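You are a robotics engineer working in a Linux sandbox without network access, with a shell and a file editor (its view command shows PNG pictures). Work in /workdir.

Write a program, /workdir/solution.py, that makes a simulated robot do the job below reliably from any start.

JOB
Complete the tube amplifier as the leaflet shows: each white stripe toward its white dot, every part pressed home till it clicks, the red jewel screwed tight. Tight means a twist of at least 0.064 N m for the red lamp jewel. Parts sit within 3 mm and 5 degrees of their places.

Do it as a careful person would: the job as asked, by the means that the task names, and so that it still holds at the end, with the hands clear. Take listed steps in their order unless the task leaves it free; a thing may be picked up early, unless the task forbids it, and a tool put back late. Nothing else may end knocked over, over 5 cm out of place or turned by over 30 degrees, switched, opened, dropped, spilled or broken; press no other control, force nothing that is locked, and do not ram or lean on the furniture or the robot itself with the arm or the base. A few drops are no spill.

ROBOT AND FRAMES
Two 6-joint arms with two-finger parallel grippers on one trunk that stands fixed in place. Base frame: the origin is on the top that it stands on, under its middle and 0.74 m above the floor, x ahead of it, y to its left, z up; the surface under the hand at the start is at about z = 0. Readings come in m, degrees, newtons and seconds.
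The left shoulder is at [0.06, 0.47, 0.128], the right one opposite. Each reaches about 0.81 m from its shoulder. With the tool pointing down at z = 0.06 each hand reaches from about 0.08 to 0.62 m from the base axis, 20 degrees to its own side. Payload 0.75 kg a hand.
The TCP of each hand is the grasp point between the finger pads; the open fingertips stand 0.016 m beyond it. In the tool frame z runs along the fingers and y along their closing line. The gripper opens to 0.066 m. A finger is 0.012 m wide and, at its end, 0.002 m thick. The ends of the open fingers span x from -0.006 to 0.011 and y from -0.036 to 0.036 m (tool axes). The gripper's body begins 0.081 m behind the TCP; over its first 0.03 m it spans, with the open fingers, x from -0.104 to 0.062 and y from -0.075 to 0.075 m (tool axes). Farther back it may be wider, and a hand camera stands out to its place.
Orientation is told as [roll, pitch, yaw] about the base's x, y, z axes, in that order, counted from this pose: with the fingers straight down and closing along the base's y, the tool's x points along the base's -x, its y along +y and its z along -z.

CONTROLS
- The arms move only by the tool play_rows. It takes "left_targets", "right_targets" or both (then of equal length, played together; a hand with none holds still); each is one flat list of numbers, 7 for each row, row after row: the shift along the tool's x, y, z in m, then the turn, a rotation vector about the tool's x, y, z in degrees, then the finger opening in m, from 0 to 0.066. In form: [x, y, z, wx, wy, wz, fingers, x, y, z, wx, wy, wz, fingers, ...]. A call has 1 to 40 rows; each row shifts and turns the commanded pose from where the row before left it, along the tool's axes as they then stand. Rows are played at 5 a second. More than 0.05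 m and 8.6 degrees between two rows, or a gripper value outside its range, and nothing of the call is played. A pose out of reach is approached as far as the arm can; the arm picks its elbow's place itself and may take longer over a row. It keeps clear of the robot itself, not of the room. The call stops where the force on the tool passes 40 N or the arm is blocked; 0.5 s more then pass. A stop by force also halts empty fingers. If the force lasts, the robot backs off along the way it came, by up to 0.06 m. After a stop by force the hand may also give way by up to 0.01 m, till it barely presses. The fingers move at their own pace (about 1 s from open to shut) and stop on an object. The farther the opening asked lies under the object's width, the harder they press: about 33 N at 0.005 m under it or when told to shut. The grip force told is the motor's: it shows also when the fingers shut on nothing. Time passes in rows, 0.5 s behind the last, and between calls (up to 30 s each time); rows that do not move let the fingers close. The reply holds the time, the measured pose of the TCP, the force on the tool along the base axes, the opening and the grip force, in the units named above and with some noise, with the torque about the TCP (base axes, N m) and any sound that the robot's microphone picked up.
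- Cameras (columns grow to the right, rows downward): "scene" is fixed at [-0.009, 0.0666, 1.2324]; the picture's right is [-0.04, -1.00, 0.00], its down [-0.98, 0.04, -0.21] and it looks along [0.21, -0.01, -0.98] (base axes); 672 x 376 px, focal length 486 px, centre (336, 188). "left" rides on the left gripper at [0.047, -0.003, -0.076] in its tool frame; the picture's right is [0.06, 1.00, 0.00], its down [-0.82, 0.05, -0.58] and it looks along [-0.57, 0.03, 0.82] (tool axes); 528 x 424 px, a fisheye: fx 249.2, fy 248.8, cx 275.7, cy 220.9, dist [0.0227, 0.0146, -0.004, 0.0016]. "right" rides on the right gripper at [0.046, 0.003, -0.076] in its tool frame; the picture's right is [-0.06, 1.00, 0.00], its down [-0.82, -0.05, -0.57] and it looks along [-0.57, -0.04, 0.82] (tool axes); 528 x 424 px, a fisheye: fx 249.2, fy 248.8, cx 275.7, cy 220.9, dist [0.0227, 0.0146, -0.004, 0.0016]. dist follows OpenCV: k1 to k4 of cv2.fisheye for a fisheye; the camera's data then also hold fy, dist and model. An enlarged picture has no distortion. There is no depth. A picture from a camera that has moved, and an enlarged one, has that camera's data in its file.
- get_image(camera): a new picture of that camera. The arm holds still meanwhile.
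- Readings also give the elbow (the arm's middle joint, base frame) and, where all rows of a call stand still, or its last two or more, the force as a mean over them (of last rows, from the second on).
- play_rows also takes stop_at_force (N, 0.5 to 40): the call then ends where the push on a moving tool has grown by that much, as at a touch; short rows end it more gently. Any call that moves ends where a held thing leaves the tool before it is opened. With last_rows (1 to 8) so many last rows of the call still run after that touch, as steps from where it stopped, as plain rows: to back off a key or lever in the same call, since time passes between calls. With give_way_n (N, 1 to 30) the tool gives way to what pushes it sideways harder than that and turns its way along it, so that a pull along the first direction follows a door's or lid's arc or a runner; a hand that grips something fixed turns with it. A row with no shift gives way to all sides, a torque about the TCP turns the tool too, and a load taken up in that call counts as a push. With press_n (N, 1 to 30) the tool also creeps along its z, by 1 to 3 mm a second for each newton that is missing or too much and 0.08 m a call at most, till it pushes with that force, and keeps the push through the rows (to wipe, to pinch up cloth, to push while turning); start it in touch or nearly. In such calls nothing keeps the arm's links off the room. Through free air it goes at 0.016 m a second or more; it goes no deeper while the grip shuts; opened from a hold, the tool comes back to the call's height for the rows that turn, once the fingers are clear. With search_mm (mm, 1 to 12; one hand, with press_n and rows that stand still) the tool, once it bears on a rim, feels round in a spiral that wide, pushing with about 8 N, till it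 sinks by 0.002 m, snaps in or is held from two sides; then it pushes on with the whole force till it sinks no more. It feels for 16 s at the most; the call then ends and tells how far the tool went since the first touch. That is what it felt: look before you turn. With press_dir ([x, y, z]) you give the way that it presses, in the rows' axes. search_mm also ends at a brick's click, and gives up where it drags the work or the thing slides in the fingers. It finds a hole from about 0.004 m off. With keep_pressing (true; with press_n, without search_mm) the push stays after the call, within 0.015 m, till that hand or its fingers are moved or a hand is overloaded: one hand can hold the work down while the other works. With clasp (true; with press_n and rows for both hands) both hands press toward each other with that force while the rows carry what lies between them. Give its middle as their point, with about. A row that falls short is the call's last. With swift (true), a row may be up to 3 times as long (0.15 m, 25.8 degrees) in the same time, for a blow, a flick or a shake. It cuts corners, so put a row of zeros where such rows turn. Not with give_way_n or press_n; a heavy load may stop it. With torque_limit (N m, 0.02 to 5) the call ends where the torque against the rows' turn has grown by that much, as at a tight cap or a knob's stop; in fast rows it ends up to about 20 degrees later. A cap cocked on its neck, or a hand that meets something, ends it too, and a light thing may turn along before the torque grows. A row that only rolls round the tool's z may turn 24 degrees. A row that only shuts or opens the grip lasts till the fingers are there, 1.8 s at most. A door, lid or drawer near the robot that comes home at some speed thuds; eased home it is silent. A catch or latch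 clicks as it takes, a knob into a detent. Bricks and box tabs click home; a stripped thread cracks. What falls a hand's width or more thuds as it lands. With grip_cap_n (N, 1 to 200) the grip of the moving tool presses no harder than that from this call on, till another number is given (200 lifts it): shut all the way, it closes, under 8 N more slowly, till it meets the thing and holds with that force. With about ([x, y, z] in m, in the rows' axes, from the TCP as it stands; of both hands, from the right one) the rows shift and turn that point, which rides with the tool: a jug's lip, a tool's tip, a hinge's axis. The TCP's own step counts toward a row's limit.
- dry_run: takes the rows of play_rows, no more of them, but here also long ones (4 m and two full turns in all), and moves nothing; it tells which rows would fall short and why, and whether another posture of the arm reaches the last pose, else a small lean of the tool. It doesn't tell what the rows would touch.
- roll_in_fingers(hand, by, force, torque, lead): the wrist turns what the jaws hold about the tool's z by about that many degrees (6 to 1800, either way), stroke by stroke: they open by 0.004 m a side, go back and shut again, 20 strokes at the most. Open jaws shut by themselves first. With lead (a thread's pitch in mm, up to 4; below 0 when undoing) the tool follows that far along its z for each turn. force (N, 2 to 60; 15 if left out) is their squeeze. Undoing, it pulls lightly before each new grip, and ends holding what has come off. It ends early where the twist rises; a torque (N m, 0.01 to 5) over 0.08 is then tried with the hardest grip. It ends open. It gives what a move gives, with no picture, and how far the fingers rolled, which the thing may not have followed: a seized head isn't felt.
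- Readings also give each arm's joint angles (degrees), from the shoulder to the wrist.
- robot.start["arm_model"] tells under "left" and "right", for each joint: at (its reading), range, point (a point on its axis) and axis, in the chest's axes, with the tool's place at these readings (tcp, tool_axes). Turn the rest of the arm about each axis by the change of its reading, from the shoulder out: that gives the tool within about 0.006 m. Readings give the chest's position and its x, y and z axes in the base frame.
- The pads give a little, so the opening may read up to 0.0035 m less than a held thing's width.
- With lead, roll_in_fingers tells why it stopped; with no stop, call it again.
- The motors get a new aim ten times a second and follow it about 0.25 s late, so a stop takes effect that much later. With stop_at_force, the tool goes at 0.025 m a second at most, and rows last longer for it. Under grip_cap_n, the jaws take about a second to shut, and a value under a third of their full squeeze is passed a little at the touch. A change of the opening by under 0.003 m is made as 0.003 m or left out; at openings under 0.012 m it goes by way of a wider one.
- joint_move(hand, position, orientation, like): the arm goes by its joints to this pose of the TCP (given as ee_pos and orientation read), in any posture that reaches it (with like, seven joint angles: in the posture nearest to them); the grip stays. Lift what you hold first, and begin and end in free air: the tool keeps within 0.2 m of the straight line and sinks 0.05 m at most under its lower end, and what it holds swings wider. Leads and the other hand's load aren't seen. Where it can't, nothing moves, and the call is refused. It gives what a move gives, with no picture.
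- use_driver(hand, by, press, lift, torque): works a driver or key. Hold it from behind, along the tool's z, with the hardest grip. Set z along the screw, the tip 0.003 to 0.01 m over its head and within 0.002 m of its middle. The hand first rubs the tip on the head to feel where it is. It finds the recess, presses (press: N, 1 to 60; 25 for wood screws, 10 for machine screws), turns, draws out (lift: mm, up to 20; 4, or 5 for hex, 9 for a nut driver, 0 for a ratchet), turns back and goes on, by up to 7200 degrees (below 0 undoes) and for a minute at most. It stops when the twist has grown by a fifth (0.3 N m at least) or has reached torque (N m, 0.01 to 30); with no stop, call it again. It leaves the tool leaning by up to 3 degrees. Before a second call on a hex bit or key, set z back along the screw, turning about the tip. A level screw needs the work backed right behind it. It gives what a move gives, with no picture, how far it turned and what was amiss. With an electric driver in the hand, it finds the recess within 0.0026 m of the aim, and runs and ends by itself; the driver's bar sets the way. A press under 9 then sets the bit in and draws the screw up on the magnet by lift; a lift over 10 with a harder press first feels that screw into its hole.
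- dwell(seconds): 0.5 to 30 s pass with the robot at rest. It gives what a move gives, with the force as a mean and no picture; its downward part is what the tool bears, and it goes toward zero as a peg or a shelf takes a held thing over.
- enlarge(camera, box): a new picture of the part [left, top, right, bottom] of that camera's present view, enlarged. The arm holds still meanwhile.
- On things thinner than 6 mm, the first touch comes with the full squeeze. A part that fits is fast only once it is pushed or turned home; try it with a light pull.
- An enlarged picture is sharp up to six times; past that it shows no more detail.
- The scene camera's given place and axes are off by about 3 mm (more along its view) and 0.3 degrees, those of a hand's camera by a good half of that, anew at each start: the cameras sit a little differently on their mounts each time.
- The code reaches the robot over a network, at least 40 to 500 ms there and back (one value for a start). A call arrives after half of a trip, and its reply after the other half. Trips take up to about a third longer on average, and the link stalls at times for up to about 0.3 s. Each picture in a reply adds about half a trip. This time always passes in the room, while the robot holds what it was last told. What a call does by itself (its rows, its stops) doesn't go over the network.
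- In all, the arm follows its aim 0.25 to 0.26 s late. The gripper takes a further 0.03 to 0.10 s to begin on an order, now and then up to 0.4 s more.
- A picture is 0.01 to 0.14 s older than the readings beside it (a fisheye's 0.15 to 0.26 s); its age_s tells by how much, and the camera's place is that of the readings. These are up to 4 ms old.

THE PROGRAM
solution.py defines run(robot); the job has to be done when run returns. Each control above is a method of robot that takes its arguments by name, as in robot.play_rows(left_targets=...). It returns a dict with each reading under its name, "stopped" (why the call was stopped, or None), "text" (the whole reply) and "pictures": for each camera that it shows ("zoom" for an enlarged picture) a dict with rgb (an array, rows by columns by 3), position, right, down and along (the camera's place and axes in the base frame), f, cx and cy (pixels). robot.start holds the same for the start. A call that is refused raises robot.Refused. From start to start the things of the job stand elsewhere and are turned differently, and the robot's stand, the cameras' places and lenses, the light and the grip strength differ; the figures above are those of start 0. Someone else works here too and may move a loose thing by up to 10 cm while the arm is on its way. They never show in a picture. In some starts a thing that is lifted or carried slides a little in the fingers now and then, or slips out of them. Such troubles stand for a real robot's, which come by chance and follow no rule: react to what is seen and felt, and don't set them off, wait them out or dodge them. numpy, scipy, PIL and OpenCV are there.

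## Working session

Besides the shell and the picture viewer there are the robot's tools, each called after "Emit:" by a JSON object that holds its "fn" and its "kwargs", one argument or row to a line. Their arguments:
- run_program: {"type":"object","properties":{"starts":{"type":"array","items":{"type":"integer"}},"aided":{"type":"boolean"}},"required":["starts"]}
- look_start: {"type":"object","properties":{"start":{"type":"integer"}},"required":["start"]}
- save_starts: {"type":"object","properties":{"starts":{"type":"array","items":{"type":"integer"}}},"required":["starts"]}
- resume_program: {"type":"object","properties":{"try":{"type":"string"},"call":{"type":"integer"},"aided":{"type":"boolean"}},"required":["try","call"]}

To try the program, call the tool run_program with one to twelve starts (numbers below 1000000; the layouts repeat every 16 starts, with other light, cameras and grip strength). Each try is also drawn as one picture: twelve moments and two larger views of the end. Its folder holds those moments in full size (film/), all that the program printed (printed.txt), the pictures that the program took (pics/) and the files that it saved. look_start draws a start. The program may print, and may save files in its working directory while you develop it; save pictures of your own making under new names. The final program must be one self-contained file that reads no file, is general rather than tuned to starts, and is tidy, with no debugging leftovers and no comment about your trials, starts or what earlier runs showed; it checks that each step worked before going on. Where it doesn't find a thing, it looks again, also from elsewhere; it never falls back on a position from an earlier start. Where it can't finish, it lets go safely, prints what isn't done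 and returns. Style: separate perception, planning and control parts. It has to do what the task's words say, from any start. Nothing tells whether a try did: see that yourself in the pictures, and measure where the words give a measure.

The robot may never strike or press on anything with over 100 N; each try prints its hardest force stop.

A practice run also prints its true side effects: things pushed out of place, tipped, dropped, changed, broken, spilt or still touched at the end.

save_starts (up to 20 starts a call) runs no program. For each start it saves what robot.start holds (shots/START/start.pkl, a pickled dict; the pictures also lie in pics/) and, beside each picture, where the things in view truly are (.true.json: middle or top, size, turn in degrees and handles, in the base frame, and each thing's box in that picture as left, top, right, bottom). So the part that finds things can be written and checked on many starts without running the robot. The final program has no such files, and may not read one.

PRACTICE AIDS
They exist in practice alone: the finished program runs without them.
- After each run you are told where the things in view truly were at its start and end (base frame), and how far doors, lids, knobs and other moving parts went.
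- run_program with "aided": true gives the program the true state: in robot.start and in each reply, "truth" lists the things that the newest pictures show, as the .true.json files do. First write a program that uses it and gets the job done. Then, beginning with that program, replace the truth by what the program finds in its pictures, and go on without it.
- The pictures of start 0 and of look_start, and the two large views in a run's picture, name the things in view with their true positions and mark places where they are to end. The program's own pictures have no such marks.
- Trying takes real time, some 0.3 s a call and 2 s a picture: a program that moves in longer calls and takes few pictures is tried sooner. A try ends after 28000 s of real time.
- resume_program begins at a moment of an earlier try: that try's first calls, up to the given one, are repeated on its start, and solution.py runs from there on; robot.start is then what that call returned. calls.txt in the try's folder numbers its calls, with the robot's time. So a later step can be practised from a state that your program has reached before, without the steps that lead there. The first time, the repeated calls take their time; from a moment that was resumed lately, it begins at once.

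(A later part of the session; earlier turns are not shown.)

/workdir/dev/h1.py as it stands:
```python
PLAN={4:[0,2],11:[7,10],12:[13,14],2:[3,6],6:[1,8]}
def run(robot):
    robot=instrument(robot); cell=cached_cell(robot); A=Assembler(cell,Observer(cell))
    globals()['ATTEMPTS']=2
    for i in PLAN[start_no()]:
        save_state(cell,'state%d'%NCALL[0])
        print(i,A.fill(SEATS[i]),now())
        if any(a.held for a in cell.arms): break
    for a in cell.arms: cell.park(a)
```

```bash
cd /workdir; wc -l src/*.py dev/devtools.py dev/h1.py; ls runs | tail -20
```

```text
    27 src/s0_head.py
   188 src/s1_geometry.py
   112 src/s2_job.py
   128 src/s3_kinematics.py
   105 src/s3b_body.py
   171 src/s4_view.py
   202 src/s5_parts.py
   201 src/s5b_search.py
    64 src/s5c_obstacles.py
   374 src/s6_plan.py
   251 src/s7_arm.py
   171 src/s8_observe.py
   216 src/s9_steps.py
   122 dev/devtools.py
     9 dev/h1.py
  2341 total
013_start2
013_start3
013_start5
013_start6
013_start7
013_start8
014_start10
014_start11
014_start12
014_start13
014_start14
014_start15
014_start4
014_start9
015_start4
016_start11
016_start12
016_start2
016_start4
016_start6
```

```bash
cd /workdir; cat src/s9_steps.py
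```

```text
# ======================================================================================
# Control: the steps of the assembly
# ======================================================================================

ATTEMPTS, GOOD_SEATING, POOR_SEATING = 9, 3.0, 5.0
PRESS_FORCES = (14, 20, 25, 29, 33, 36)


def clicked(reply):
    return any(sound in line for line in reply["text"].splitlines() if "heard" in line for sound in ("snap", "click"))


class Assembler:
    """Takes the parts home one by one, and checks each step."""

    def __init__(self, cell, observer):
        self.cell, self.observer, self.scene, self.planner = cell, observer, cell.scene, cell.planner

    def fill(self, seat):
        """Fit a part to the seat, starting over where a step fails."""
        for attempt in range(ATTEMPTS):
            try:
                arm = next((arm for arm in self.cell.arms if arm.held), None) or self.take(seat, attempt)
                self.insert(self.regrasp_for(arm, seat), seat)
                return True
            except Lost as error:
                print(f"{seat.kind.name}: {error}")
                self.observer.survey(area_round(error.place, 0.14))
            except (Failed, self.cell.robot.Refused) as error:
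                print(f"{seat.kind.name}: {error}")
        return False

    # ---- picking up

    def choose(self, seat):
        """The loose part that is best to take for the seat, and the move to take it."""
        parts = [part for part in self.scene.loose if part.kind is seat.kind]
        for tight in (False, True):
            moves = [(self.planner.pick(arm, part, seat, tight), part) for part in parts for arm in self.cell.arms]
            moves = [(move, part) for move, part in moves if move]
            if moves:
                return min(moves, key=lambda item: item[0].cost + 3 * item[1].misses - 4 * min(item[1].score, SURE_SCORE))
        raise Failed(f"no {seat.kind.name} was seen where a hand can take it")

    def take(self, seat, attempt):
        """Look at a loose part from close by, pick it up and return the arm that holds it."""
        move, part = self.choose(seat)
        arm = move.arm
        for _ in range(2):
            self.cell.make_way(arm, move.pose, backed_off(move.pose, APPROACH))
            arm.set_fingers(move.opening)
            self.cell.travel(arm, backed_off(move.pose, APPROACH))
            if not self.observer.confirm(arm, part):
                raise Lost(f"the {part.kind.name} is not where it was seen", part.middle)
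            move = self.planner.pick(arm, part, seat) or self.planner.pick(arm, part, seat, tight=True) or move
            shift, turn = pose_gap(backed_off(move.pose, APPROACH), arm.pose())
            if shift < 0.02 and turn < rad(16):
                break
        else:
            self.cell.travel(arm, backed_off(move.pose, APPROACH))
        arm.set_fingers(move.opening)
        self.close_on(arm, part, move.pose)
        self.scene.loose.remove(part)
        arm.glide(shifted(arm.pose(), UP * 0.02), 0.007)
        arm.glide(backed_off(move.pose, APPROACH))
        return arm

    def close_on(self, arm, part, pose):
        """Slide the open fingers round a part and shut them."""
        arm.glide(backed_off(pose, 0.035))
        arm.settle(backed_off(pose, 0.035), 1.5 * MM, 2)
        arm.glide(backed_off(pose, 0.003), 0.008, free=False)
        if arm.miss(backed_off(pose, 0.003)) < 4 * MM:
            arm.glide(pose, free=False)
        opening, miss = arm.opening, arm.miss(pose)
        if miss < 4 * MM:
            arm.set_fingers(0.0)
            if -4.5 * MM < arm.gap() - part.kind.width < 3.5 * MM:
                arm.hold(part)
                arm.grip = centred_in_fingers(part.kind, arm.grip)
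                return
        arm.set_fingers(opening)
        arm.glide(backed_off(pose, APPROACH))
        raise Lost(f"the fingers did not get round the {part.kind.name}", part.middle)

    # ---- changing the grasp

    def regrasp_for(self, arm, seat):
        """Pass the part on or set it down till a hand holds it so that it can go home."""
        for _ in range(5):
            move = self.planner.seating(arm, seat)
            if move and move.cost < GOOD_SEATING:
                return arm
            moves = self.planner.handover(arm, seat)
            if move and move.cost < (moves[0].cost if moves else POOR_SEATING):
                return arm
            if moves:
                arm = self.hand_over(*moves)
            else:
                self.put_down(arm)
                arm = self.take(seat, 0)
        raise Failed(f"no way was found to hold the {seat.kind.name} for its seat")

    def hand_over(self, give, take):
        giver, taker = give.arm, take.arm
        grasp = inverse(give.pose @ giver.grip) @ take.pose
        self.cell.make_way(giver, give.pose)
        self.cell.travel(giver, give.pose)
        taker.set_fingers(take.opening)
        self.cell.travel(taker, backed_off(giver.carried().pose @ grasp, APPROACH))
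        before = giver.carried().pose
        self.observer.measure_held(giver, taker)
        part = giver.carried()
        if pointing(part.pose) @ pointing(before) < 0.9:
            return giver
        unrolled = frame(axes_from(pointing(part.pose), axes(before)[:, 0]), place(part.pose))
        try:
            self.close_on(taker, part, unrolled @ grasp)
        except Lost as error:
            raise Failed(error)
        giver.held = None
        giver.set_fingers(open_for(part.kind))
        giver.glide(backed_off(giver.pose(), APPROACH))
        self.observer.measure_held(taker, giver)
        return taker

    def put_down(self, arm):
        move = self.planner.put_down(arm)
        if move is None:
            raise Failed(f"there is no free place for the {arm.held.kind.name}")
        self.cell.make_way(arm, move.pose)
        self.cell.travel(arm, shifted(move.pose, 0.03 * UP))
        arm.glide(shifted(move.pose, -0.001 * UP), 0.006, free=False)
        self.scene.loose.append(self.let_go(arm, move.opening, APPROACH))

    @staticmethod
    def let_go(arm, opening, distance):
        part, arm.held = arm.carried(), None
        arm.set_fingers(opening)
        arm.glide(backed_off(arm.pose(), distance), 0.008)
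        return part

    # ---- seating

    def line_up(self, arm, seat):
        """Hold the part over its seat, upright and with the stripe toward the dot, as the other hand sees it."""
        spotter, part, watching = self.cell.other(arm), arm.held, False
        for look in range(8):
            move = self.planner.seating(arm, seat)
            if move is None:
                raise Failed(f"the {part.kind.name} cannot go home in this grasp")
            arm.carried().roll_to(arm.pose() @ inverse(move.pose) @ seat.pose)
            arm.hold(part)
            hover = shifted(move.pose, UP * (seat.entry + HOVER))
            if arm.miss(hover) > 0.01:
                if not watching:
                    self.cell.make_way(arm, hover)
                self.cell.travel(arm, hover)
            arm.settle(hover, 1.5 * MM, 2)
            if not watching or self.cell.parked(spotter):
                view = self.planner.watch(spotter, arm)
                if view is None:
                    raise Failed("the other hand cannot get a view of the seat")
                spotter.set_fingers(WIDE_OPEN)
                self.cell.travel(spotter, view.pose)
                watching = True
            before = arm.grip
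            self.observer.measure_held(arm, spotter, CLEAR_STRIPE - 0.03 * max(0, look - 3))
            shift, turn = pose_gap(before, arm.grip)
            if (part.roll_known or part.kind.stripe is None) and shift < 4 * MM and turn < rad(12):
                return
        raise Failed(f"the stripe of the {part.kind.name} was not found")

    def insert(self, arm, seat):
        self.line_up(arm, seat)
        if seat.kind is JEWEL:
            return self.screw_on(arm, seat)
        home = seat.pose @ inverse(arm.grip)
        self.lower(arm, seat, home)
        if not self.press(arm):
            raise Failed(f"the {seat.kind.name} did not click")
        part = self.let_go(arm, open_for(seat.kind, 0.01), 0.045)
        self.scene.seated.append(part)
        self.observer.measure_at_rest(part, self.cell.arms)

    def lower(self, arm, seat, home):
        """Lower the part into its seat till it rests just short of home."""
        def height():
            return place(arm.pose())[2] - place(home)[2]

        mouth = shifted(home, UP * (seat.entry + 0.002))
        arm.glide(shifted(mouth, UP * 0.002), 0.005)
        arm.settle(mouth, 0.5 * MM, 6)
        arm.glide(shifted(home, -0.001 * UP), 0.003 if seat.entry < 0.02 else 0.006, free=False)
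        if height() > 3.5 * MM:
            arm.push(arm.kin.joints_for(shifted(home, UP * height())), -8 * UP)
        if height() > 3.5 * MM:
            arm.glide(shifted(home, UP * (seat.entry + HOVER)), 0.005, free=False)
            raise Failed(f"the {seat.kind.name} did not go into its seat")

    @staticmethod
    def press(arm):
        """Push down harder and harder till the part clicks."""
        joints, home = arm.joints(), False
        for force in PRESS_FORCES:
            reply = arm.push(joints, -force * UP)
            home = clicked(reply)
            if home or reply["stopped"]:
                break
        arm.relax()
        return home

    def screw_on(self, arm, seat):
        raise Failed("not yet")
```

```bash
cd /workdir; cat src/s7_arm.py
```

```text
# ======================================================================================
# Control: one arm
# ======================================================================================

COMPLIANCE = np.array([0.105, 0.105, 0.1, 0.7, 0.5, 0.7])  # degrees for each N m
FRICTION_LAG = np.array([0.27, 0.65, 0.45, 0.25, 0.3, 0.35])
NEAR_ENOUGH = np.array([0.025, 0.025, 0.03, 0.07, 0.05, 0.15])
CHASSIS_GUESS = (0.35, 0.03)


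class Lost(Failed):
    """A part is not where it was taken to be; `place` is where it was last."""

    def __init__(self, message, last_place):
        super().__init__(message)
        self.place = last_place


class Arm:
    """Moves one arm to true poses in spite of its sag, friction and joint errors."""

    def __init__(self, robot, name, readings):
        self.robot, self.name, self.readings = robot, name, readings
        shoulder = np.add(readings["arm_model"][name]["point"][1], readings["chest position"])
        mount = inverse(self.read_pose()) @ picture_pose(readings["pictures"][name])
        self.kin = Kinematics(name, shoulder, mount, CHASSIS_GUESS)
        self.lens = View(readings["pictures"][name], np.eye(4))
        self.trim, self.opening, self.held, self.grip = np.zeros(6), WIDE_OPEN, None, None
        self.command, self.adrift, self.at_rest = self.resting_command(), True, False

    # ---- state

    def value(self, key):
        return self.readings[f"{self.name}_{key}"]

    def read_pose(self):
        turn = Rotation.from_euler("xyz", self.value("orientation"), degrees=True).as_matrix()
        return frame(turn @ TOOL_DOWN, self.value("ee_pos"))

    def joints(self):
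        coarse, fine = np.delete(self.value("joint angles"), 2), self.kin.backward(self.read_pose())
        return fine if np.abs(fine - coarse).max() < 0.5 else coarse

    def pose(self):
        return self.kin.correction(self.joints()) @ self.read_pose()

    def gap(self):
        return round(float(self.value("finger_gap")), 3)

    def hold(self, part):
        """Note that the part, at its present pose, rides with the tool."""
        self.held, self.grip = part, inverse(self.pose()) @ part.pose

    def carried(self):
        self.held.pose = self.pose() @ self.grip
        return self.held

    def cargo(self):
        return part_balls(self.held.kind, self.grip) if self.held else np.zeros((0, 4))

    def balls(self):
        return np.r_[hand_balls(self.gap()), self.cargo()]

    def solids(self, loaded=True):
        return arm_solids(self.kin, self.joints(), self.gap()) + (self.carried().solids() if loaded and self.held else [])

    # ---- talking to the robot

    def call(self, control, **arguments):
        reply = getattr(self.robot, control)(**arguments)
        self.readings.update(reply)
        self.at_rest = False
        if reply["stopped"]:
            self.command, self.adrift = self.resting_command(), True
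        if self.held and self.opening == 0 and self.gap() < 0.6 * self.held.kind.width:
            part, self.held = self.carried(), None
            raise Lost(f"the {part.kind.name} slipped out of the fingers", part.middle)
        return reply

    def play(self, commands, **options):
        """Play commanded poses as rows."""
        for first in range(0, len(commands), 40):
            rows = []
            for command in commands[first:first + 40]:
                step = inverse(self.command) @ command
                rows += [*place(step), *np.degrees(rot_vector(axes(step))), self.opening]
                self.command = command
            reply = self.call("play_rows", **{self.name + "_targets": [float(v) for v in rows]}, **options)
            if reply["stopped"]:
                break
        return reply

    def anchor(self):
        """Make the commanded pose known exactly again."""
        command = self.resting_command()
        angles = Rotation.from_matrix(axes(command) @ TOOL_DOWN).as_euler("xyz", degrees=True)
        reply = self.call("joint_move", hand=self.name, position=place(command).tolist(),
                          orientation=angles.tolist(), like=np.insert(self.joints(), 2, 0).tolist())
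        if not reply["stopped"]:
            self.command, self.adrift = command, False

    def set_fingers(self, opening):
        if opening != self.opening:
            self.opening = opening
            for _ in range(3):
                self.play([self.command])
                if self.value("finger_force") > 5 if opening == 0 else abs(self.gap() - opening) < 0.0035:
                    break

    # ---- moving

    def aim(self, joints):
        """The commanded joint angles at which the arm hangs at these readings."""
        return joints - COMPLIANCE * self.kin.gravity_torques(joints) + self.trim

    def resting_command(self):
        return self.kin.forward(self.aim(self.joints()))

    def commands_through(self, aims):
        """Commanded poses that lead through commanded joint angles, linear in the joints."""
        here, commands = self.kin.backward(self.command), []
        for goal in aims:
            count = int(np.abs(goal - here).max() / 20) + 1
            while True:
                poses = np.r_[[commands[-1] if commands else self.command],
                              self.kin.forward(np.linspace(here, goal, count + 1)[1:])]
                shifts, turns = pose_gap(poses[:-1], poses[1:])
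                excess = max(shifts.max() / 0.045, turns.max() / rad(8.3))
                if excess <= 1:
                    break
                count = max(count + 1, int(count * excess))
            here, commands = goal, commands + list(poses[1:])
        return commands

    def follow(self, waypoints, free=True):
        """Go through joint readings, leading each joint by its friction. In free air, what is
        left over at the end corrects the next moves."""
        aims, reached = [], self.joints()
        for joints in waypoints:
            way = np.sign(joints - reached) * (np.abs(joints - reached) > NEAR_ENOUGH)
            aims.append(self.aim(joints) + FRICTION_LAG * way)
            reached = np.where(way, joints, reached)
        reply = self.play(self.commands_through(aims))
        if reply["stopped"] and free:
            raise Failed(f"the {self.name} arm was stopped: {reply['stopped']}")
        if free:
            self.trim = np.clip(self.trim + 0.3 * np.abs(way) * (reached - self.joints()), -0.8, 0.8)
        return reply

    def glide(self, pose, step=0.012, free=True):
        """Go to a pose in a straight line."""
        joints = self.kin.joints_for(straight_line(self.pose(), pose, step))
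        if self.kin.room(joints).min() < -4 or np.abs(np.diff(np.r_[[self.joints()], joints], axis=0)).max() > 40:
            raise Failed(f"the {self.name} arm cannot go straight on")
        return self.follow(joints, free)

    def miss(self, pose):
        """How far the fingertips and the ends of the held part are from where this pose puts them."""
        points = np.r_[[[0, 0.015, FINGER_TIP], [0, -0.015, FINGER_TIP]], self.cargo()[:, :3]]
        return length(transform(self.pose(), points) - transform(pose, points)).max()

    def settle(self, pose, tolerance, tries=4):
        """Creep up on a nearby pose; every move ends a little differently."""
        for _ in range(tries):
            if self.miss(pose) > tolerance:
                self.glide(pose)

    def push(self, joints, force):
        """Lean from these joint angles so that the TCP bears on its support with a force vector."""
        levers = (place(self.kin.true_pose(joints + 0.01 * np.eye(6))) - place(self.kin.true_pose(joints))) / rad(0.01)
        lead = COMPLIANCE * (levers @ force)
        aim = self.aim(joints) + lead + np.clip(3 * lead, -FRICTION_LAG, FRICTION_LAG)
        return self.play(self.commands_through(np.linspace(self.kin.backward(self.command), aim, 3)[1:]))

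    def relax(self):
        """Stop bearing on anything."""
        self.play(self.commands_through([self.aim(self.joints())]))

    # ---- pictures

    def picture(self, box=None):
        if not self.at_rest:
            self.call("dwell", seconds=0.5)
            self.at_rest = True
        if box is None:
            picture = self.robot.get_image(camera=self.name)["pictures"][self.name]
        else:
            picture = self.robot.enlarge(camera=self.name, box=[int(v) for v in box])["pictures"]["zoom"]
        return View(picture, self.kin.camera_pose(self.joints(), picture_pose(picture)))

    def eye(self):
        return place(self.pose() @ self.kin.camera_in_tool())

    def close_up(self, points, margin=12):
        """An enlarged picture that takes in the given points."""
        pixels = self.lens.project(points, self.pose() @ self.kin.camera_in_tool())
        half = np.clip(np.ptp(pixels, axis=0).max() / 2 + margin, 44, 150)
        middle = np.clip((pixels.min(0) + pixels.max(0)) / 2, half, self.lens.size - half)
        return self.picture([*(middle - half), *(middle + half)])


# ======================================================================================
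# Control: both arms in the scene
# ======================================================================================

class Cell:
    """Takes the arms from place to place without touching anything."""

    def __init__(self, robot):
        readings = dict(robot.start)
        self.robot, self.arms = robot, [Arm(robot, name, readings) for name in SIDES]
        self.scene = Scene([TABLE] + CHASSIS + FITTINGS + BOARD)
        self.planner = Planner(self.scene, self.arms)
        self.other = self.planner.other

    def travel_to_joints(self, arm, goal):
        """Go to joint angles, with the other arm making way if need be."""
        for _ in range(3):
            if arm.adrift:
                with suppress(self.robot.Refused):
                    arm.anchor()
            route = self.planner.path(arm, goal)
            if route is None and not self.parked(self.other(arm)) and goal is not PARKED:
                self.park(self.other(arm))
                route = self.planner.path(arm, goal)
            if route is None:
                raise Failed(f"there is no free way for the {arm.name} arm")
            arm.follow(np.repeat(route, 2, 0)[:-1])
            if np.abs(arm.joints() - goal).max() < 2.5:
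                return
            arm.adrift = True
        raise Failed(f"the {arm.name} arm does not get to its place")

    def travel(self, arm, pose):
        self.travel_to_joints(arm, arm.kin.joints_for(pose))

    @staticmethod
    def parked(arm):
        return np.abs(arm.joints() - PARKED).max() < 3

    def park(self, arm):
        if not self.parked(arm):
            self.travel_to_joints(arm, PARKED)

    def make_way(self, arm, *poses):
        """Park the other arm if it stands near where this one is to go."""
        other = self.other(arm)
        if self.planner.gaps(arm, np.stack(poses)[None], arm.balls(), other.solids())[0] < 0.025:
            self.park(other)
```

```bash
cd /workdir; cat src/s8_observe.py src/s2_job.py dev/devtools.py dev/h1.py
```

```text
# ======================================================================================
# Control: moving the cameras to see
# ======================================================================================

# Views of the chassis: the hand's yaw, tilt and lean in degrees, its distance, and the y it looks at.
CALIBRATION_VIEWS = [(0, -15, 0, 0.24, 0.08), (50, -10, 0, 0.22, 0.1), (100, -25, 10, 0.24, 0.03),
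                     (-40, -10, 25, 0.24, 0.1), (40, -35, -25, 0.26, 0.08), (0, 15, 0, 0.22, 0.12),
                     (90, -55, 0, 0.27, 0.0), (20, -50, 20, 0.24, -0.02)]
# Arcs round the shoulder from which the table is surveyed: radius, the hand's tilt and yaw, headings.
SURVEY_ARCS = [(0.18, 0, 0, (-50, 0, 48, 95)), (0.31, 0, 0, (88, 55, 15, -25)),
               (0.41, 3, 0, (-5, 22, 50, 76)), (0.54, 20, 168, (68, 47, 26))]
SURVEY_BOXES = [(106, 0, 276, 170), (276, 0, 446, 170)]
ENOUGH_MARKS, CLEAR_STRIPE = 110, 0.3


def calibration_poses(kin):
    for yaw, tilt, lean, distance, y in CALIBRATION_VIEWS:
        rotation = rot_z(kin.side * rad(yaw)) @ rot_y(rad(tilt)) @ rot_x(kin.side * rad(lean)) @ TOOL_DOWN
        eye = [-0.03, -kin.side * y, DECK] - rotation @ [-0.3, 0, 0.95] * distance
        yield frame(rotation, eye - rotation @ place(kin.mount))


def survey_poses(kin, swing):
    for radius, tilt, yaw, headings in SURVEY_ARCS:
        for heading in headings:
            turn = rot_z(kin.side * rad(heading + swing))
            rotation = turn @ rot_y(-rad(tilt)) @ rot_z(kin.side * rad(yaw)) @ TOOL_DOWN
            eye = kin.true_shoulder * [1, 1, 0] + turn @ [radius, 0, 0.35]
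            yield frame(rotation, eye - rotation @ place(kin.mount))


def area_round(point, reach):
    return np.clip([point[:2] - reach, point[:2] + reach], *TABLE_AREA)


def centred_in_fingers(kind, grip):
    """The pose in the tool frame that a part takes when the flat pads shut on it."""
    axis, middle = pointing(grip) * [1, 0, 1], transform(grip, kind.middle) * [1, 0, 1]
    rotation = axes_from(axis, axes(grip)[:, 0])
    return frame(rotation, middle - rotation @ kind.middle)


def doubt(rotation, turns, shifts):
    """A covariance from spreads in degrees and millimetres about and along the rotation's axes."""
    root = np.kron(np.eye(2), rotation) * np.r_[rad(turns), np.multiply(shifts, MM)]
    return root @ root.T


class Observer:
    """Takes pictures and keeps the scene up to date."""

    def __init__(self, cell):
        self.cell, self.scene, self.planner = cell, cell.scene, cell.planner

    def calibrate(self, arm):
        """Find the chassis, and fit the arm's errors to views of it from several sides."""
        kin = arm.kin
        for y in (0.16, 0.06, 0.22):
            self.cell.travel(arm, frame(TOOL_DOWN, (-0.08, -kin.side * y, 0.27)))
            if self.sight_chassis(arm, (0.1, 0.22), rad(np.arange(-16, 17, 4)), 6):
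                break
        else:
            raise Failed("the chassis was not found")
        for pose in calibration_poses(kin):
            if kin.room(kin.joints_for(pose)) > 0:
                self.cell.travel(arm, pose)
                self.sight_chassis(arm, (0.016, 0.016), rad([-3, 0, 3]), 2)
        self.cell.park(arm)
        if len(kin.sightings) < 5:
            raise Failed("the chassis showed in too few pictures")

    @staticmethod
    def sight_chassis(arm, reach, turns, count):
        view = arm.picture()
        fits = [fit_chassis(view, pose) for pose in [view.pose] + search_chassis(view, reach, turns)[:count]]
        pose, weights, met = max(fits, key=lambda fit: fit[2])
        if met >= ENOUGH_MARKS:
            arm.kin.learn(arm.joints(), view.read_pose, pose, weights)
        return met >= ENOUGH_MARKS

    # ---- the table

    def tour(self, area, swing):
        """Take each arm in turn to the places from which the area shows."""
        spots = np.c_[grid(*np.linspace(*area, 4).T * 0.6 + area.mean(0)[:, None] * 0.4), np.zeros(16)]
        for arm in self.cell.arms:
            self.cell.park(arm)
        for arm in self.cell.arms:
            for pose in survey_poses(arm.kin, swing):
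                pixels = arm.lens.project(spots, pose @ arm.kin.mount)
                useful = area is TABLE_AREA or within(np.array([SURVEY_BOXES[0][:2], SURVEY_BOXES[1][2:]]), pixels).any()
                if useful and self.planner.can_stand(arm, pose):
                    self.cell.travel(arm, pose)
                    yield arm
            self.cell.park(arm)

    def first_survey(self):
        """Find the parts, and whatever else stands on the table."""
        self.scene.fixed += stand_solids([arm.kin for arm in self.cell.arms])
        views, votes = [], 0
        for arm in self.tour(TABLE_AREA, 0):
            views += [arm.picture(box) for box in SURVEY_BOXES]
            first = arm.picture()
            arm.play([arm.command @ frame(position=(0, 0.035, 0))])
            votes = votes + filled_voxels(first, arm.picture())
        self.scene.obstacles = find_obstacles(votes, self.scene.fixed)
        self.list_parts(views, TABLE_AREA)

    def survey(self, area=TABLE_AREA, swing=0):
        self.list_parts([arm.picture(box) for arm in self.tour(area, swing) for box in SURVEY_BOXES], area)

    def list_parts(self, views, area):
        scene = self.scene
        scene.loose = [part for part in scene.loose if not within(area, part.middle)]
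        elsewhere = scene.loose + scene.seated + [arm.held for arm in self.cell.arms if arm.held]
        wanted = KIT - Counter(part.kind for part in elsewhere)
        for view in views:
            view.blinds = CHASSIS + [solid for part in scene.seated for solid in part.solids()]
        for part in find_parts(views, wanted, scene.solids(tight=True), area):
            part.pose = come_to_rest(part, views_of(part.middle, views))
            part.note_stripe(views_of(part.middle, views), CLEAR_STRIPE)
            scene.loose.append(part)

    # ---- single parts

    def close_up(self, arm, part):
        """A picture of the part that knows what stands in front of it."""
        corners = np.concatenate([solid.corners for solid in part.solids()])
        view = arm.close_up(corners)
        blinds = self.scene.solids(part) + [s for each in self.cell.arms for s in each.solids(loaded=False)]
        view.blinds = [solid for solid in solids_between(blinds, corners, view.eye)
                       if solid.distance(np.stack([view.eye, part.middle])).min() > 0.002]
        return view

    def confirm(self, arm, part):
        """Check from close by that a loose part lies where it was seen, and refine its pose."""
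        views = [self.close_up(arm, part)]
        score, pose = best_fit(part.kind, [part.pose, end_for_end(part.kind, part.pose)], views, 4 * MM,
                               doubt(np.eye(3), (1.5, 1.5, 10), (5, 5, 0.7)))
        if score < 0.3 or length(transform(pose, part.kind.middle) - part.middle) > 0.008:
            return False
        part.pose = pose
        part.note_stripe(views, CLEAR_STRIPE)
        return True

    def measure_held(self, arm, helper=None, clarity=CLEAR_STRIPE):
        """Find how the held part sits in the fingers, with the other hand's camera if it is at hand."""
        arm.grip = centred_in_fingers(arm.held.kind, arm.grip)
        part = arm.carried()
        views = [self.close_up(each, part) for each in (arm, helper) if each]
        tool = arm.pose()
        spread = doubt(axes(tool), (1.0, 8, 1.0), (4, 0.6, 4))
        score, pose = best_fit(part.kind, [part.pose, end_for_end(part.kind, part.pose)], views, 4 * MM, spread)
        if score < SURE_SCORE or pose_gap(pose, part.pose)[0] > 3 * MM:
            slips = [tool @ frame(rot_y(turn), (x, 0, z)) @ arm.grip
                     for turn, x, z in grid(rad([-20, -8, 0, 8, 20]), (-0.005, 0.005), (0, 0.008))]
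            score, pose = max((score, pose), best_fit(part.kind, slips, views, 5 * MM, spread), key=lambda fit: fit[0])
        if score < 0.25:
            raise Failed(f"the {part.kind.name} does not show clearly in the fingers")
        part.pose = pose
        part.note_stripe(views, clarity)
        arm.hold(part)

    def measure_at_rest(self, part, arms):
        """Refine the pose of a part that was just let go. Returns how well it showed."""
        views = [self.close_up(arm, part) for arm in arms]
        score, part.pose = best_fit(part.kind, [part.pose], views, 3 * MM)
        part.note_stripe(views, CLEAR_STRIPE)
        return score


# ======================================================================================
# The job: the kit and its parts, measured on the things themselves
# ======================================================================================

BOARD_TOP, DECK = 0.009, 0.057
BOARD_AREA, DECK_AREA = np.array([[-0.152, -0.42], [0.128, 0.42]]), np.array([[-0.105, -0.18], [0.105, 0.18]])
DECK_MIDDLE = np.array([0.0, 0.0, DECK])
CAPACITOR_SOCKETS = [(0.07, y) for y in (-0.011, -0.065)]
OCTAL_SOCKETS = [(-0.004, y) for y in (0.143, 0.077, 0.011, -0.055, -0.136)]
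NOVAL_SOCKETS = [(-0.069, y) for y in (0.149, 0.095, 0.041)]
KNOB_SHAFTS = [(-0.066, y) for y in (-0.013, -0.059, -0.105)]
LAMP_POST = (-0.072, -0.157)
CAPACITOR_TOP, OCTAL_TOP, NOVAL_TOP = DECK + 0.012, DECK + 0.0127, DECK + 0.007
SHAFT_TOP, POST_TOP = DECK + 0.015, DECK + 0.0125
WHITE_DOTS = ([(-0.025, y) for _, y in OCTAL_SOCKETS] + [(-0.088, y) for _, y in NOVAL_SOCKETS]
              + [(-0.084, y) for _, y in KNOB_SHAFTS])


def transformer(right, left, top):
    return Solid(np.r_[grid((0.055, 0.085), (right, left), (DECK, top)),
                       grid((0.042, 0.098), (right + 0.003, left - 0.003), (DECK, top - 0.008))])


def stubs(places, radius, top):
    return [Solid.turned_on_lathe([(0, radius), (top, radius)], at, sides=12) for at in places]


CHASSIS = [Solid.box(*DECK_AREA.T, (0, DECK)), transformer(0.11, 0.172, 0.119),
           transformer(0.034, 0.096, 0.119), transformer(-0.172, -0.1, 0.129)]
FITTINGS = (stubs(CAPACITOR_SOCKETS + OCTAL_SOCKETS, 0.016, OCTAL_TOP) + stubs(NOVAL_SOCKETS, 0.0115, NOVAL_TOP)
            + stubs(KNOB_SHAFTS, 0.003, SHAFT_TOP) + stubs([LAMP_POST], 0.005, POST_TOP))
BOARD = ([Solid.box(*BOARD_AREA.T, (-0.01, BOARD_TOP))]
         + stubs([(0.078, 0.246), (-0.012, 0.246), (-0.012, 0.316), (-0.012, 0.386), (-0.102, 0.386)], 0.02, 0.024)
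         + stubs([(-0.102, 0.246), (-0.102, 0.316)], 0.016, 0.022)
         + stubs([(-0.117, y) for y in (-0.244, -0.314, -0.384)], 0.016, 0.018))


def within(area, points):
    return np.all((points[..., :2] > area[0]) & (points[..., :2] < area[1]), -1)


def ground_height(points):
    """The height of the table, the board or the deck under the points."""
    return np.where(within(DECK_AREA, points), DECK, within(BOARD_AREA, points) * BOARD_TOP)


class Kind:
    """A kind of part: a body round its z axis, with z = 0 at the end that goes in first.

    Sizes are given in millimetres as (height, radius) pairs. `opaque` and `glass` are lists of
    convex outlines; `rims` are the circles that show as edges; `tints` name the colours of some
    stretches of the surface; `stripe` runs along the side that faces the part's x axis. The
    fingers may hold it between the two heights `holds`, where it is `width` wide.
    """

    def __init__(self, name, opaque, glass=(), *, rims, tints, holds, width, stripe=None, stands=False):
        self.name, self.holds, self.width, self.stands = name, np.array(holds) * MM, width * MM, stands
        self.outlines = [np.array(o) * MM for o in (*opaque, *glass)]
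        self.solids = [Solid.turned_on_lathe(o, sides=24) for o in self.outlines]
        self.opaque = self.solids[:len(opaque)]
        self.rims = np.array(rims) * MM
        self.tints = {tint: np.array(stretch) * MM for tint, stretch in tints.items()}
        self.stripe = None if stripe is None else np.array(stripe) * MM
        self.height, self.radius = np.concatenate(self.outlines).max(0)
        self.middle, self.short = UP * self.height / 2, self.height < 0.03


OCTAL_BASE, OCTAL_STRIPE = [[(0, 2.8), (1.2, 4), (13, 4)], [(13, 16), (35, 16)]], [(14, 16.2), (33, 16.2)]
CAPACITOR = Kind("blue capacitor", [[(0, 5.1), (1, 6), (11, 6)], [(11, 16), (67, 16)]],
                 rims=[(0, 5.1), (11, 16), (18, 16.2), (20, 16.2), (58, 16.2), (60, 16.2), (67, 16), (67.2, 13.3)],
                 tints={"blue": [(23, 16), (55, 16)]}, holds=(19, 54), width=32)
POWER_TUBE = Kind("black power tube", OCTAL_BASE, [[(35, 14.5), (85, 14.5), (89, 13), (91.3, 10), (93, 4)]],
                  rims=[(13, 16), (35, 16), (45, 13.2), (77.5, 13.2)],
                  tints={"black": [(15, 16), (33, 16)]}, holds=(42, 76), width=29, stripe=OCTAL_STRIPE)
RECTIFIER = Kind("brown rectifier", OCTAL_BASE, [[(35, 17.5), (98, 17.5), (102.5, 15.6), (105.3, 12), (107, 5)]],
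                 rims=[(13, 16), (35, 16), (47, 16), (88.5, 16)],
                 tints={"brown": [(15, 16), (33, 16)]}, holds=(43, 88), width=35, stripe=OCTAL_STRIPE)
SMALL_TUBE = Kind("small tube", [[(6.2, 10.3), (10.2, 10.3)]],
                  [[(10.2, 10.3), (50.5, 10.3), (53.5, 9), (55.3, 6.5), (56.5, 3)]],
                  rims=[(6.2, 10.2), (10.2, 10.2), (17.5, 8.8), (44, 8.8)],
                  tints={"dusky": [(20, 3), (42, 3)], "cream": [(7.2, 10.3), (9.2, 10.3)]},
                  holds=(12, 42), width=20.6, stripe=[(11, 10.6), (28, 10.6)])
SHIELD = Kind("tube shield", [[(0, 13.5), (59.8, 13.5)], [(59.8, 13), (62, 13)]],
              rims=[(0, 13.5), (0, 11.5), (59.9, 13.2), (62, 13), (62, 5.9)],
              tints={"grey": [(4, 13.5), (58, 13.5), (62, 13), (62, 7)]}, holds=(8, 50), width=27, stands=True)
KNOB = Kind("pointer knob", [[(0, 12.9), (16, 12.9), (19.2, 12.4)]], rims=[(0, 12.9), (0, 3.5), (19.2, 12.4)],
            tints={"black": [(0, 6), (0, 12.9), (16, 12.9), (19.2, 12.4), (19.2, 4)]},
            holds=(9.5, 9.5), width=25.8, stripe=[(19.4, 12), (19.4, 2)], stands=True)
JEWEL = Kind("red jewel", [[(0, 10.2), (13, 10.2)], [(13, 8.5), (15.8, 8), (18.2, 6.6), (20.1, 4.6), (21.3, 2)]],
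             rims=[(0, 10.2), (0, 6), (13, 10.2), (13, 8.5)], tints={"red": [(14, 8.5), (18.2, 6.6), (21.3, 2)]},
             holds=(9.5, 9.5), width=20.2, stands=True)


@dataclass(eq=False)
class Seat:
    """Where a part is at home, and how far above that it first meets something."""
    kind: Kind
    pose: np.ndarray
    entry: float


def seats(kind, places, above_deck, entry):
    return [Seat(kind, frame(rot_z(np.pi), (x, y, DECK + above_deck * MM)), entry * MM) for x, y in places]


# In the leaflet's order. Every white dot lies on the -x side of its seat.
SEATS = (seats(CAPACITOR, CAPACITOR_SOCKETS, 1, 11) + seats(POWER_TUBE, OCTAL_SOCKETS[:4], -0.3, 13)
         + seats(RECTIFIER, OCTAL_SOCKETS[4:], -0.3, 13) + seats(SMALL_TUBE, NOVAL_SOCKETS, 0.8, 6.2)
         + seats(SHIELD, NOVAL_SOCKETS, 0.5, 57) + seats(KNOB, KNOB_SHAFTS, 2, 13) + seats(JEWEL, [LAMP_POST], 1, 11.5))
KIT = Counter(seat.kind for seat in SEATS)


import pickle, time, os, sys
np.set_printoptions(precision=4, suppress=True, linewidth=200)
def dump(name, obj):
    pickle.dump(obj, open(name + '.pkl', 'wb'))
def vstate(v):
    return {k:x for k,x in v.__dict__.items() if k not in ("edges","blinds")}
def vload(d):
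    v = View.__new__(View); v.blinds=list(CHASSIS); v.__dict__.update(d); return v
def start_no(): return int(os.getcwd().split('start')[-1].split('_')[0])
def dtruth(robot,r=None):
    t=(r or robot.start)['truth']; C=np.array([x for x in robot.start['truth'] if 'chassis' in x['name']][0]['centre'])*[1,1,0]
    return [(x['name'],np.array(x['centre'])-C,x['yaw'],x['tilt']) for x in t]
def cube(p,r): return np.asarray(p)+r*np.r_[np.eye(3),-np.eye(3)]
def centred(v,p,half,n=396,xhint=None,ticks=0.01):
    A=axes_from(p-v.eye,v.pose[:3,0] if xhint is None else xhint); g=(np.arange(n)+.5)/n*2*half-half
    im=sample(v.rgb,v.project(p+g[None,:,None]*A[:,0]+g[:,None,None]*A[:,1])).copy()
    for t in np.arange(-int(half/ticks),int(half/ticks)+1)*ticks:
        k=int((t+half)/2/half*n)
        if 0<=k<n: im[:6 if abs(t)>1e-9 else 12,k]=(255,255,0); im[k,:6 if abs(t)>1e-9 else 12]=(255,255,0)
    return im
def show(tag,a,r=None):
    r=r or a.reading
    extra=[l for l in r['text'].split('\n') if not l.startswith(('left_','right_','chest','t:','left joints','right joints'))]
    print(tag,'t',r['t'],'p',a.pose()[:3,3]*1000,'F',a.value('force'),'Tq',a.value('ft_torque'),'gap',a.value('finger_gap'),a.value('finger_force'),r['stopped'],extra)
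KK={k.name:k for k in KIT}
LOG=None; SHOTS=[]; NCALL=[0]; CELL_=[None]
def log(*a):
    global LOG
    if LOG is None: LOG=open('log.txt','a')
    print(*a,file=LOG,flush=True)
def now(): return CELL_[0].arms[0].readings['t'] if CELL_[0] else 0
def mm(x): return '['+' '.join('%.1f'%(v*1e3) for v in x)+']'
def deg(x): return '['+' '.join('%.1f'%v for v in np.degrees(x))+']'
def doverlay(v,k,pose,n=300,text=''):
    c=transform(pose,k.middle); half=max(k.height*0.62,2*k.radius*0.9)
    A=axes_from(c-v.eye,v.pose[:3,0]); im=centred(v,c,half,n)
    P=part_edges(k,pose,v.eye,3*MM)[0]; P=P[~hidden(v.blinds,P,v.eye,.0005)]
    for Q,col in ((P,(0,255,0)),)+(((transform(pose,k.stripe[:,::-1]@np.array([[1,0,0],[0,0,1.]])),(255,0,255)),) if k.stripe is not None else ()):
        l=(Q-v.eye)@A; uv=(l[:,:2]/l[:,2:]*length(c-v.eye)+half)/2/half*n-.5
        for u in uv: cv2.circle(im,(int(u[0]*16),int(u[1]*16)),9 if col[0]==0 else 28,col,-1,cv2.LINE_AA,4)
    cv2.putText(im,text,(8,n-6),0,0.42,(255,255,0),1,cv2.LINE_AA)
    return im
def instrument(robot):
    """Wrap the classes with logging."""
    class Counted:
        Refused=robot.Refused; start=robot.start
        def __getattr__(s,name):
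            def f(**k):
                NCALL[0]+=1
                return getattr(robot,name)(**k)
            return f
    call=Arm.call
    def logged_call(self,control,**k):
        try: return call(self,control,**k)
        finally:
            r=self.readings; extra=[l for l in r['text'].split('\n') if not l.startswith(('left_','right_','chest','t:','left joints','right joints','truth'))]
            n=len(k.get(self.name+'_targets',[]))//7
            log('    #%d t%.1f %s %s%s p%s F%s T%s gap %.1f/%.0f %s'%(NCALL[0],r['t'],self.name[0],control[:4],n or '',mm(place(self.pose())),self.value('force'),self.value('ft_torque'),self.value('finger_gap')*1e3,self.value('finger_force'),' | '.join(extra)[:420]))
    Arm.call=logged_call
    views=[]
    cu=Observer.close_up
    def close_up(self,arm,part):
        v=cu(self,arm,part); views.append(v); return v
    Observer.close_up=close_up
    def watch(name,get):
        o=getattr(Observer,name)
        def g(self,*a,**k):
            views.clear(); part=get(*a); before=(a[0].carried() if name=='measure_held' else part).pose.copy(); r='EXC'; c=time.process_time()
            try:
                r=o(self,*a,**k); return r
            finally:
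                sc=[fit_score(part.kind,part.pose,[v]) for v in views]
                st=[find_stripe(part.kind,part.pose,v) for v in views] if part.kind.stripe is not None else []
                t=' grip %s axis %s'%(mm(transform(a[0].grip,part.kind.middle)),deg(pointing(a[0].grip)[:2])) if name=='measure_held' else ' at %s axis %s roll %.1f'%(mm(place(part.pose)),deg(pointing(part.pose)[:2]),np.degrees(wrap(np.arctan2(part.pose[1,0],part.pose[0,0])-np.pi)))
                log('  %s@%d %s r=%s score %s moved %s turn %s%s known %d stripes %s cpu %.1f'%(name,NCALL[0],part.kind.name,r,np.round(sc,2),mm(part.middle-transform(before,part.kind.middle)),deg(rot_vector(axes(part.pose)@axes(before).T)),t,part.roll_known,['%.0f:%.2f'%(np.degrees(wrap(s[0])),s[1]) for s in st],time.process_time()-c))
                os.makedirs('ov',exist_ok=True)
                if views:
                    cv2.imwrite('ov/%04d.jpg'%NCALL[0],np.hstack([doverlay(v,part.kind,part.pose,text='%d %s %.2f'%(NCALL[0],name[-4:],s)) for v,s in zip(views,sc)])[...,::-1])
                    dump('ov/%04d'%NCALL[0],dict(kind=part.kind.name,before=before,after=part.pose,name=name,tool=a[0].pose() if name!='measure_at_rest' else None,views=[(dict(vstate(v),rgb=cv2.imencode('.png',v.rgb)[1]),[(s.corners,s.planes) for s in v.blinds]) for v in views]))
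        setattr(Observer,name,g)
    watch('confirm',lambda arm,part:part); watch('measure_held',lambda arm,*a:arm.held); watch('measure_at_rest',lambda part,arms:part)
    def trace(cls,name,fmt=lambda *a:''):
        o=getattr(cls,name); static=isinstance(cls.__dict__[name],staticmethod)
        def g(*a,**k):
            log('%s@%d t%.0f %s'%(name.upper(),NCALL[0],now(),fmt(*(a if static else a[1:]))))
            try: return o(*a,**k)
            except Exception as e:
                if not getattr(e,'logged',0): log('!! %s@%d %s: %s'%(name,NCALL[0],type(e).__name__,e)); e.logged=1
                raise
        setattr(cls,name,staticmethod(g) if static else g)
    trace(Assembler,'fill',lambda s:'%d %s'%(SEATS.index(s),s.kind.name))
    trace(Assembler,'close_on',lambda arm,part,pose:'%s tilt %.0f at %s q%s'%(arm.name,np.degrees(grasp_tilt(inverse(part.pose)@pose)),mm(place(pose)),arm.kin.joints_for(pose).round()))
    trace(Assembler,'hand_over',lambda g,t:'cost %.1f'%g.cost)
    for n in ('take','put_down','line_up','press','screw_on','regrasp_for'): trace(Assembler,n)
    trace(Assembler,'lower',lambda arm,seat,home:'home %s tilt %.1f q%s'%(mm(place(home)),np.degrees(grasp_tilt(arm.grip)),arm.joints().round()))
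    trace(Observer,'survey',lambda *a:str(a))
    return Counted()
def save_state(cell,name):
    P=lambda p:None if p is None else dict(p.__dict__,kind=p.kind.name)
    dump(name,dict(arms={a.name:dict(kin=(a.kin.errors,a.kin.mount,a.kin.shoulder),held=P(a.held),lens=vstate(a.lens),**{k:getattr(a,k) for k in ('trim','opening','grip','command','adrift')}) for a in cell.arms},
        readings={k:v for k,v in cell.arms[0].readings.items() if k not in ('pictures','truth')},
        obstacles=[(s.corners,s.planes) for s in cell.scene.obstacles],loose=[P(p) for p in cell.scene.loose],seated=[P(p) for p in cell.scene.seated],ncall=NCALL[0]))
def load_state(robot,name):
    D=pickle.load(open(name,'rb')); P=lambda d:None if d is None else Part(**dict(d,kind=KK[d['kind']]))
    first=pickle.load(open('/workdir/shots/0/start.pkl','rb'))
    robot.start=dict(D['readings'],pictures=first['pictures']); cell=Cell(robot); NCALL[0]=D['ncall']
    for a in cell.arms:
        d=dict(D['arms'][a.name]); e,a.kin.mount,a.kin.shoulder=d.pop('kin'); a.kin._set_errors(e); a.held=P(d.pop('held')); a.lens=vload(d.pop('lens')); a.__dict__.update(d)
    cell.scene.fixed+=stand_solids([a.kin for a in cell.arms]); cell.scene.obstacles=[Solid(*s) for s in D['obstacles']]
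    cell.scene.loose=[P(p) for p in D['loose']]; cell.scene.seated=[P(p) for p in D['seated']]
    CELL_[0]=cell
    return cell
def cached_cell(robot):
    s=start_no(); cell=CELL_[0]=Cell(robot)
    cal=pickle.load(open(f'/workdir/dev/kin/{s}.pkl','rb'))
    for a in cell.arms:
        e,a.kin.sightings,a.kin.mount=cal[a.name]; a.kin._set_errors(e)
    cell.scene.fixed+=stand_solids([a.kin for a in cell.arms])
    O,L=pickle.load(open(f'/workdir/data/scene{s}.pkl','rb'))
    cell.scene.obstacles=[Solid(*o) for o in O]; cell.scene.loose=[Part(**dict(d,kind=KK[d['kind']])) for d in L]
    for a in cell.arms: cell.park(a)
    return cell
PLAN={4:[0,2],11:[7,10],12:[13,14],2:[3,6],6:[1,8]}
def run(robot):
    robot=instrument(robot); cell=cached_cell(robot); A=Assembler(cell,Observer(cell))
    globals()['ATTEMPTS']=2
    for i in PLAN[start_no()]:
        save_state(cell,'state%d'%NCALL[0])
        print(i,A.fill(SEATS[i]),now())
        if any(a.held for a in cell.arms): break
    for a in cell.arms: cell.park(a)
```

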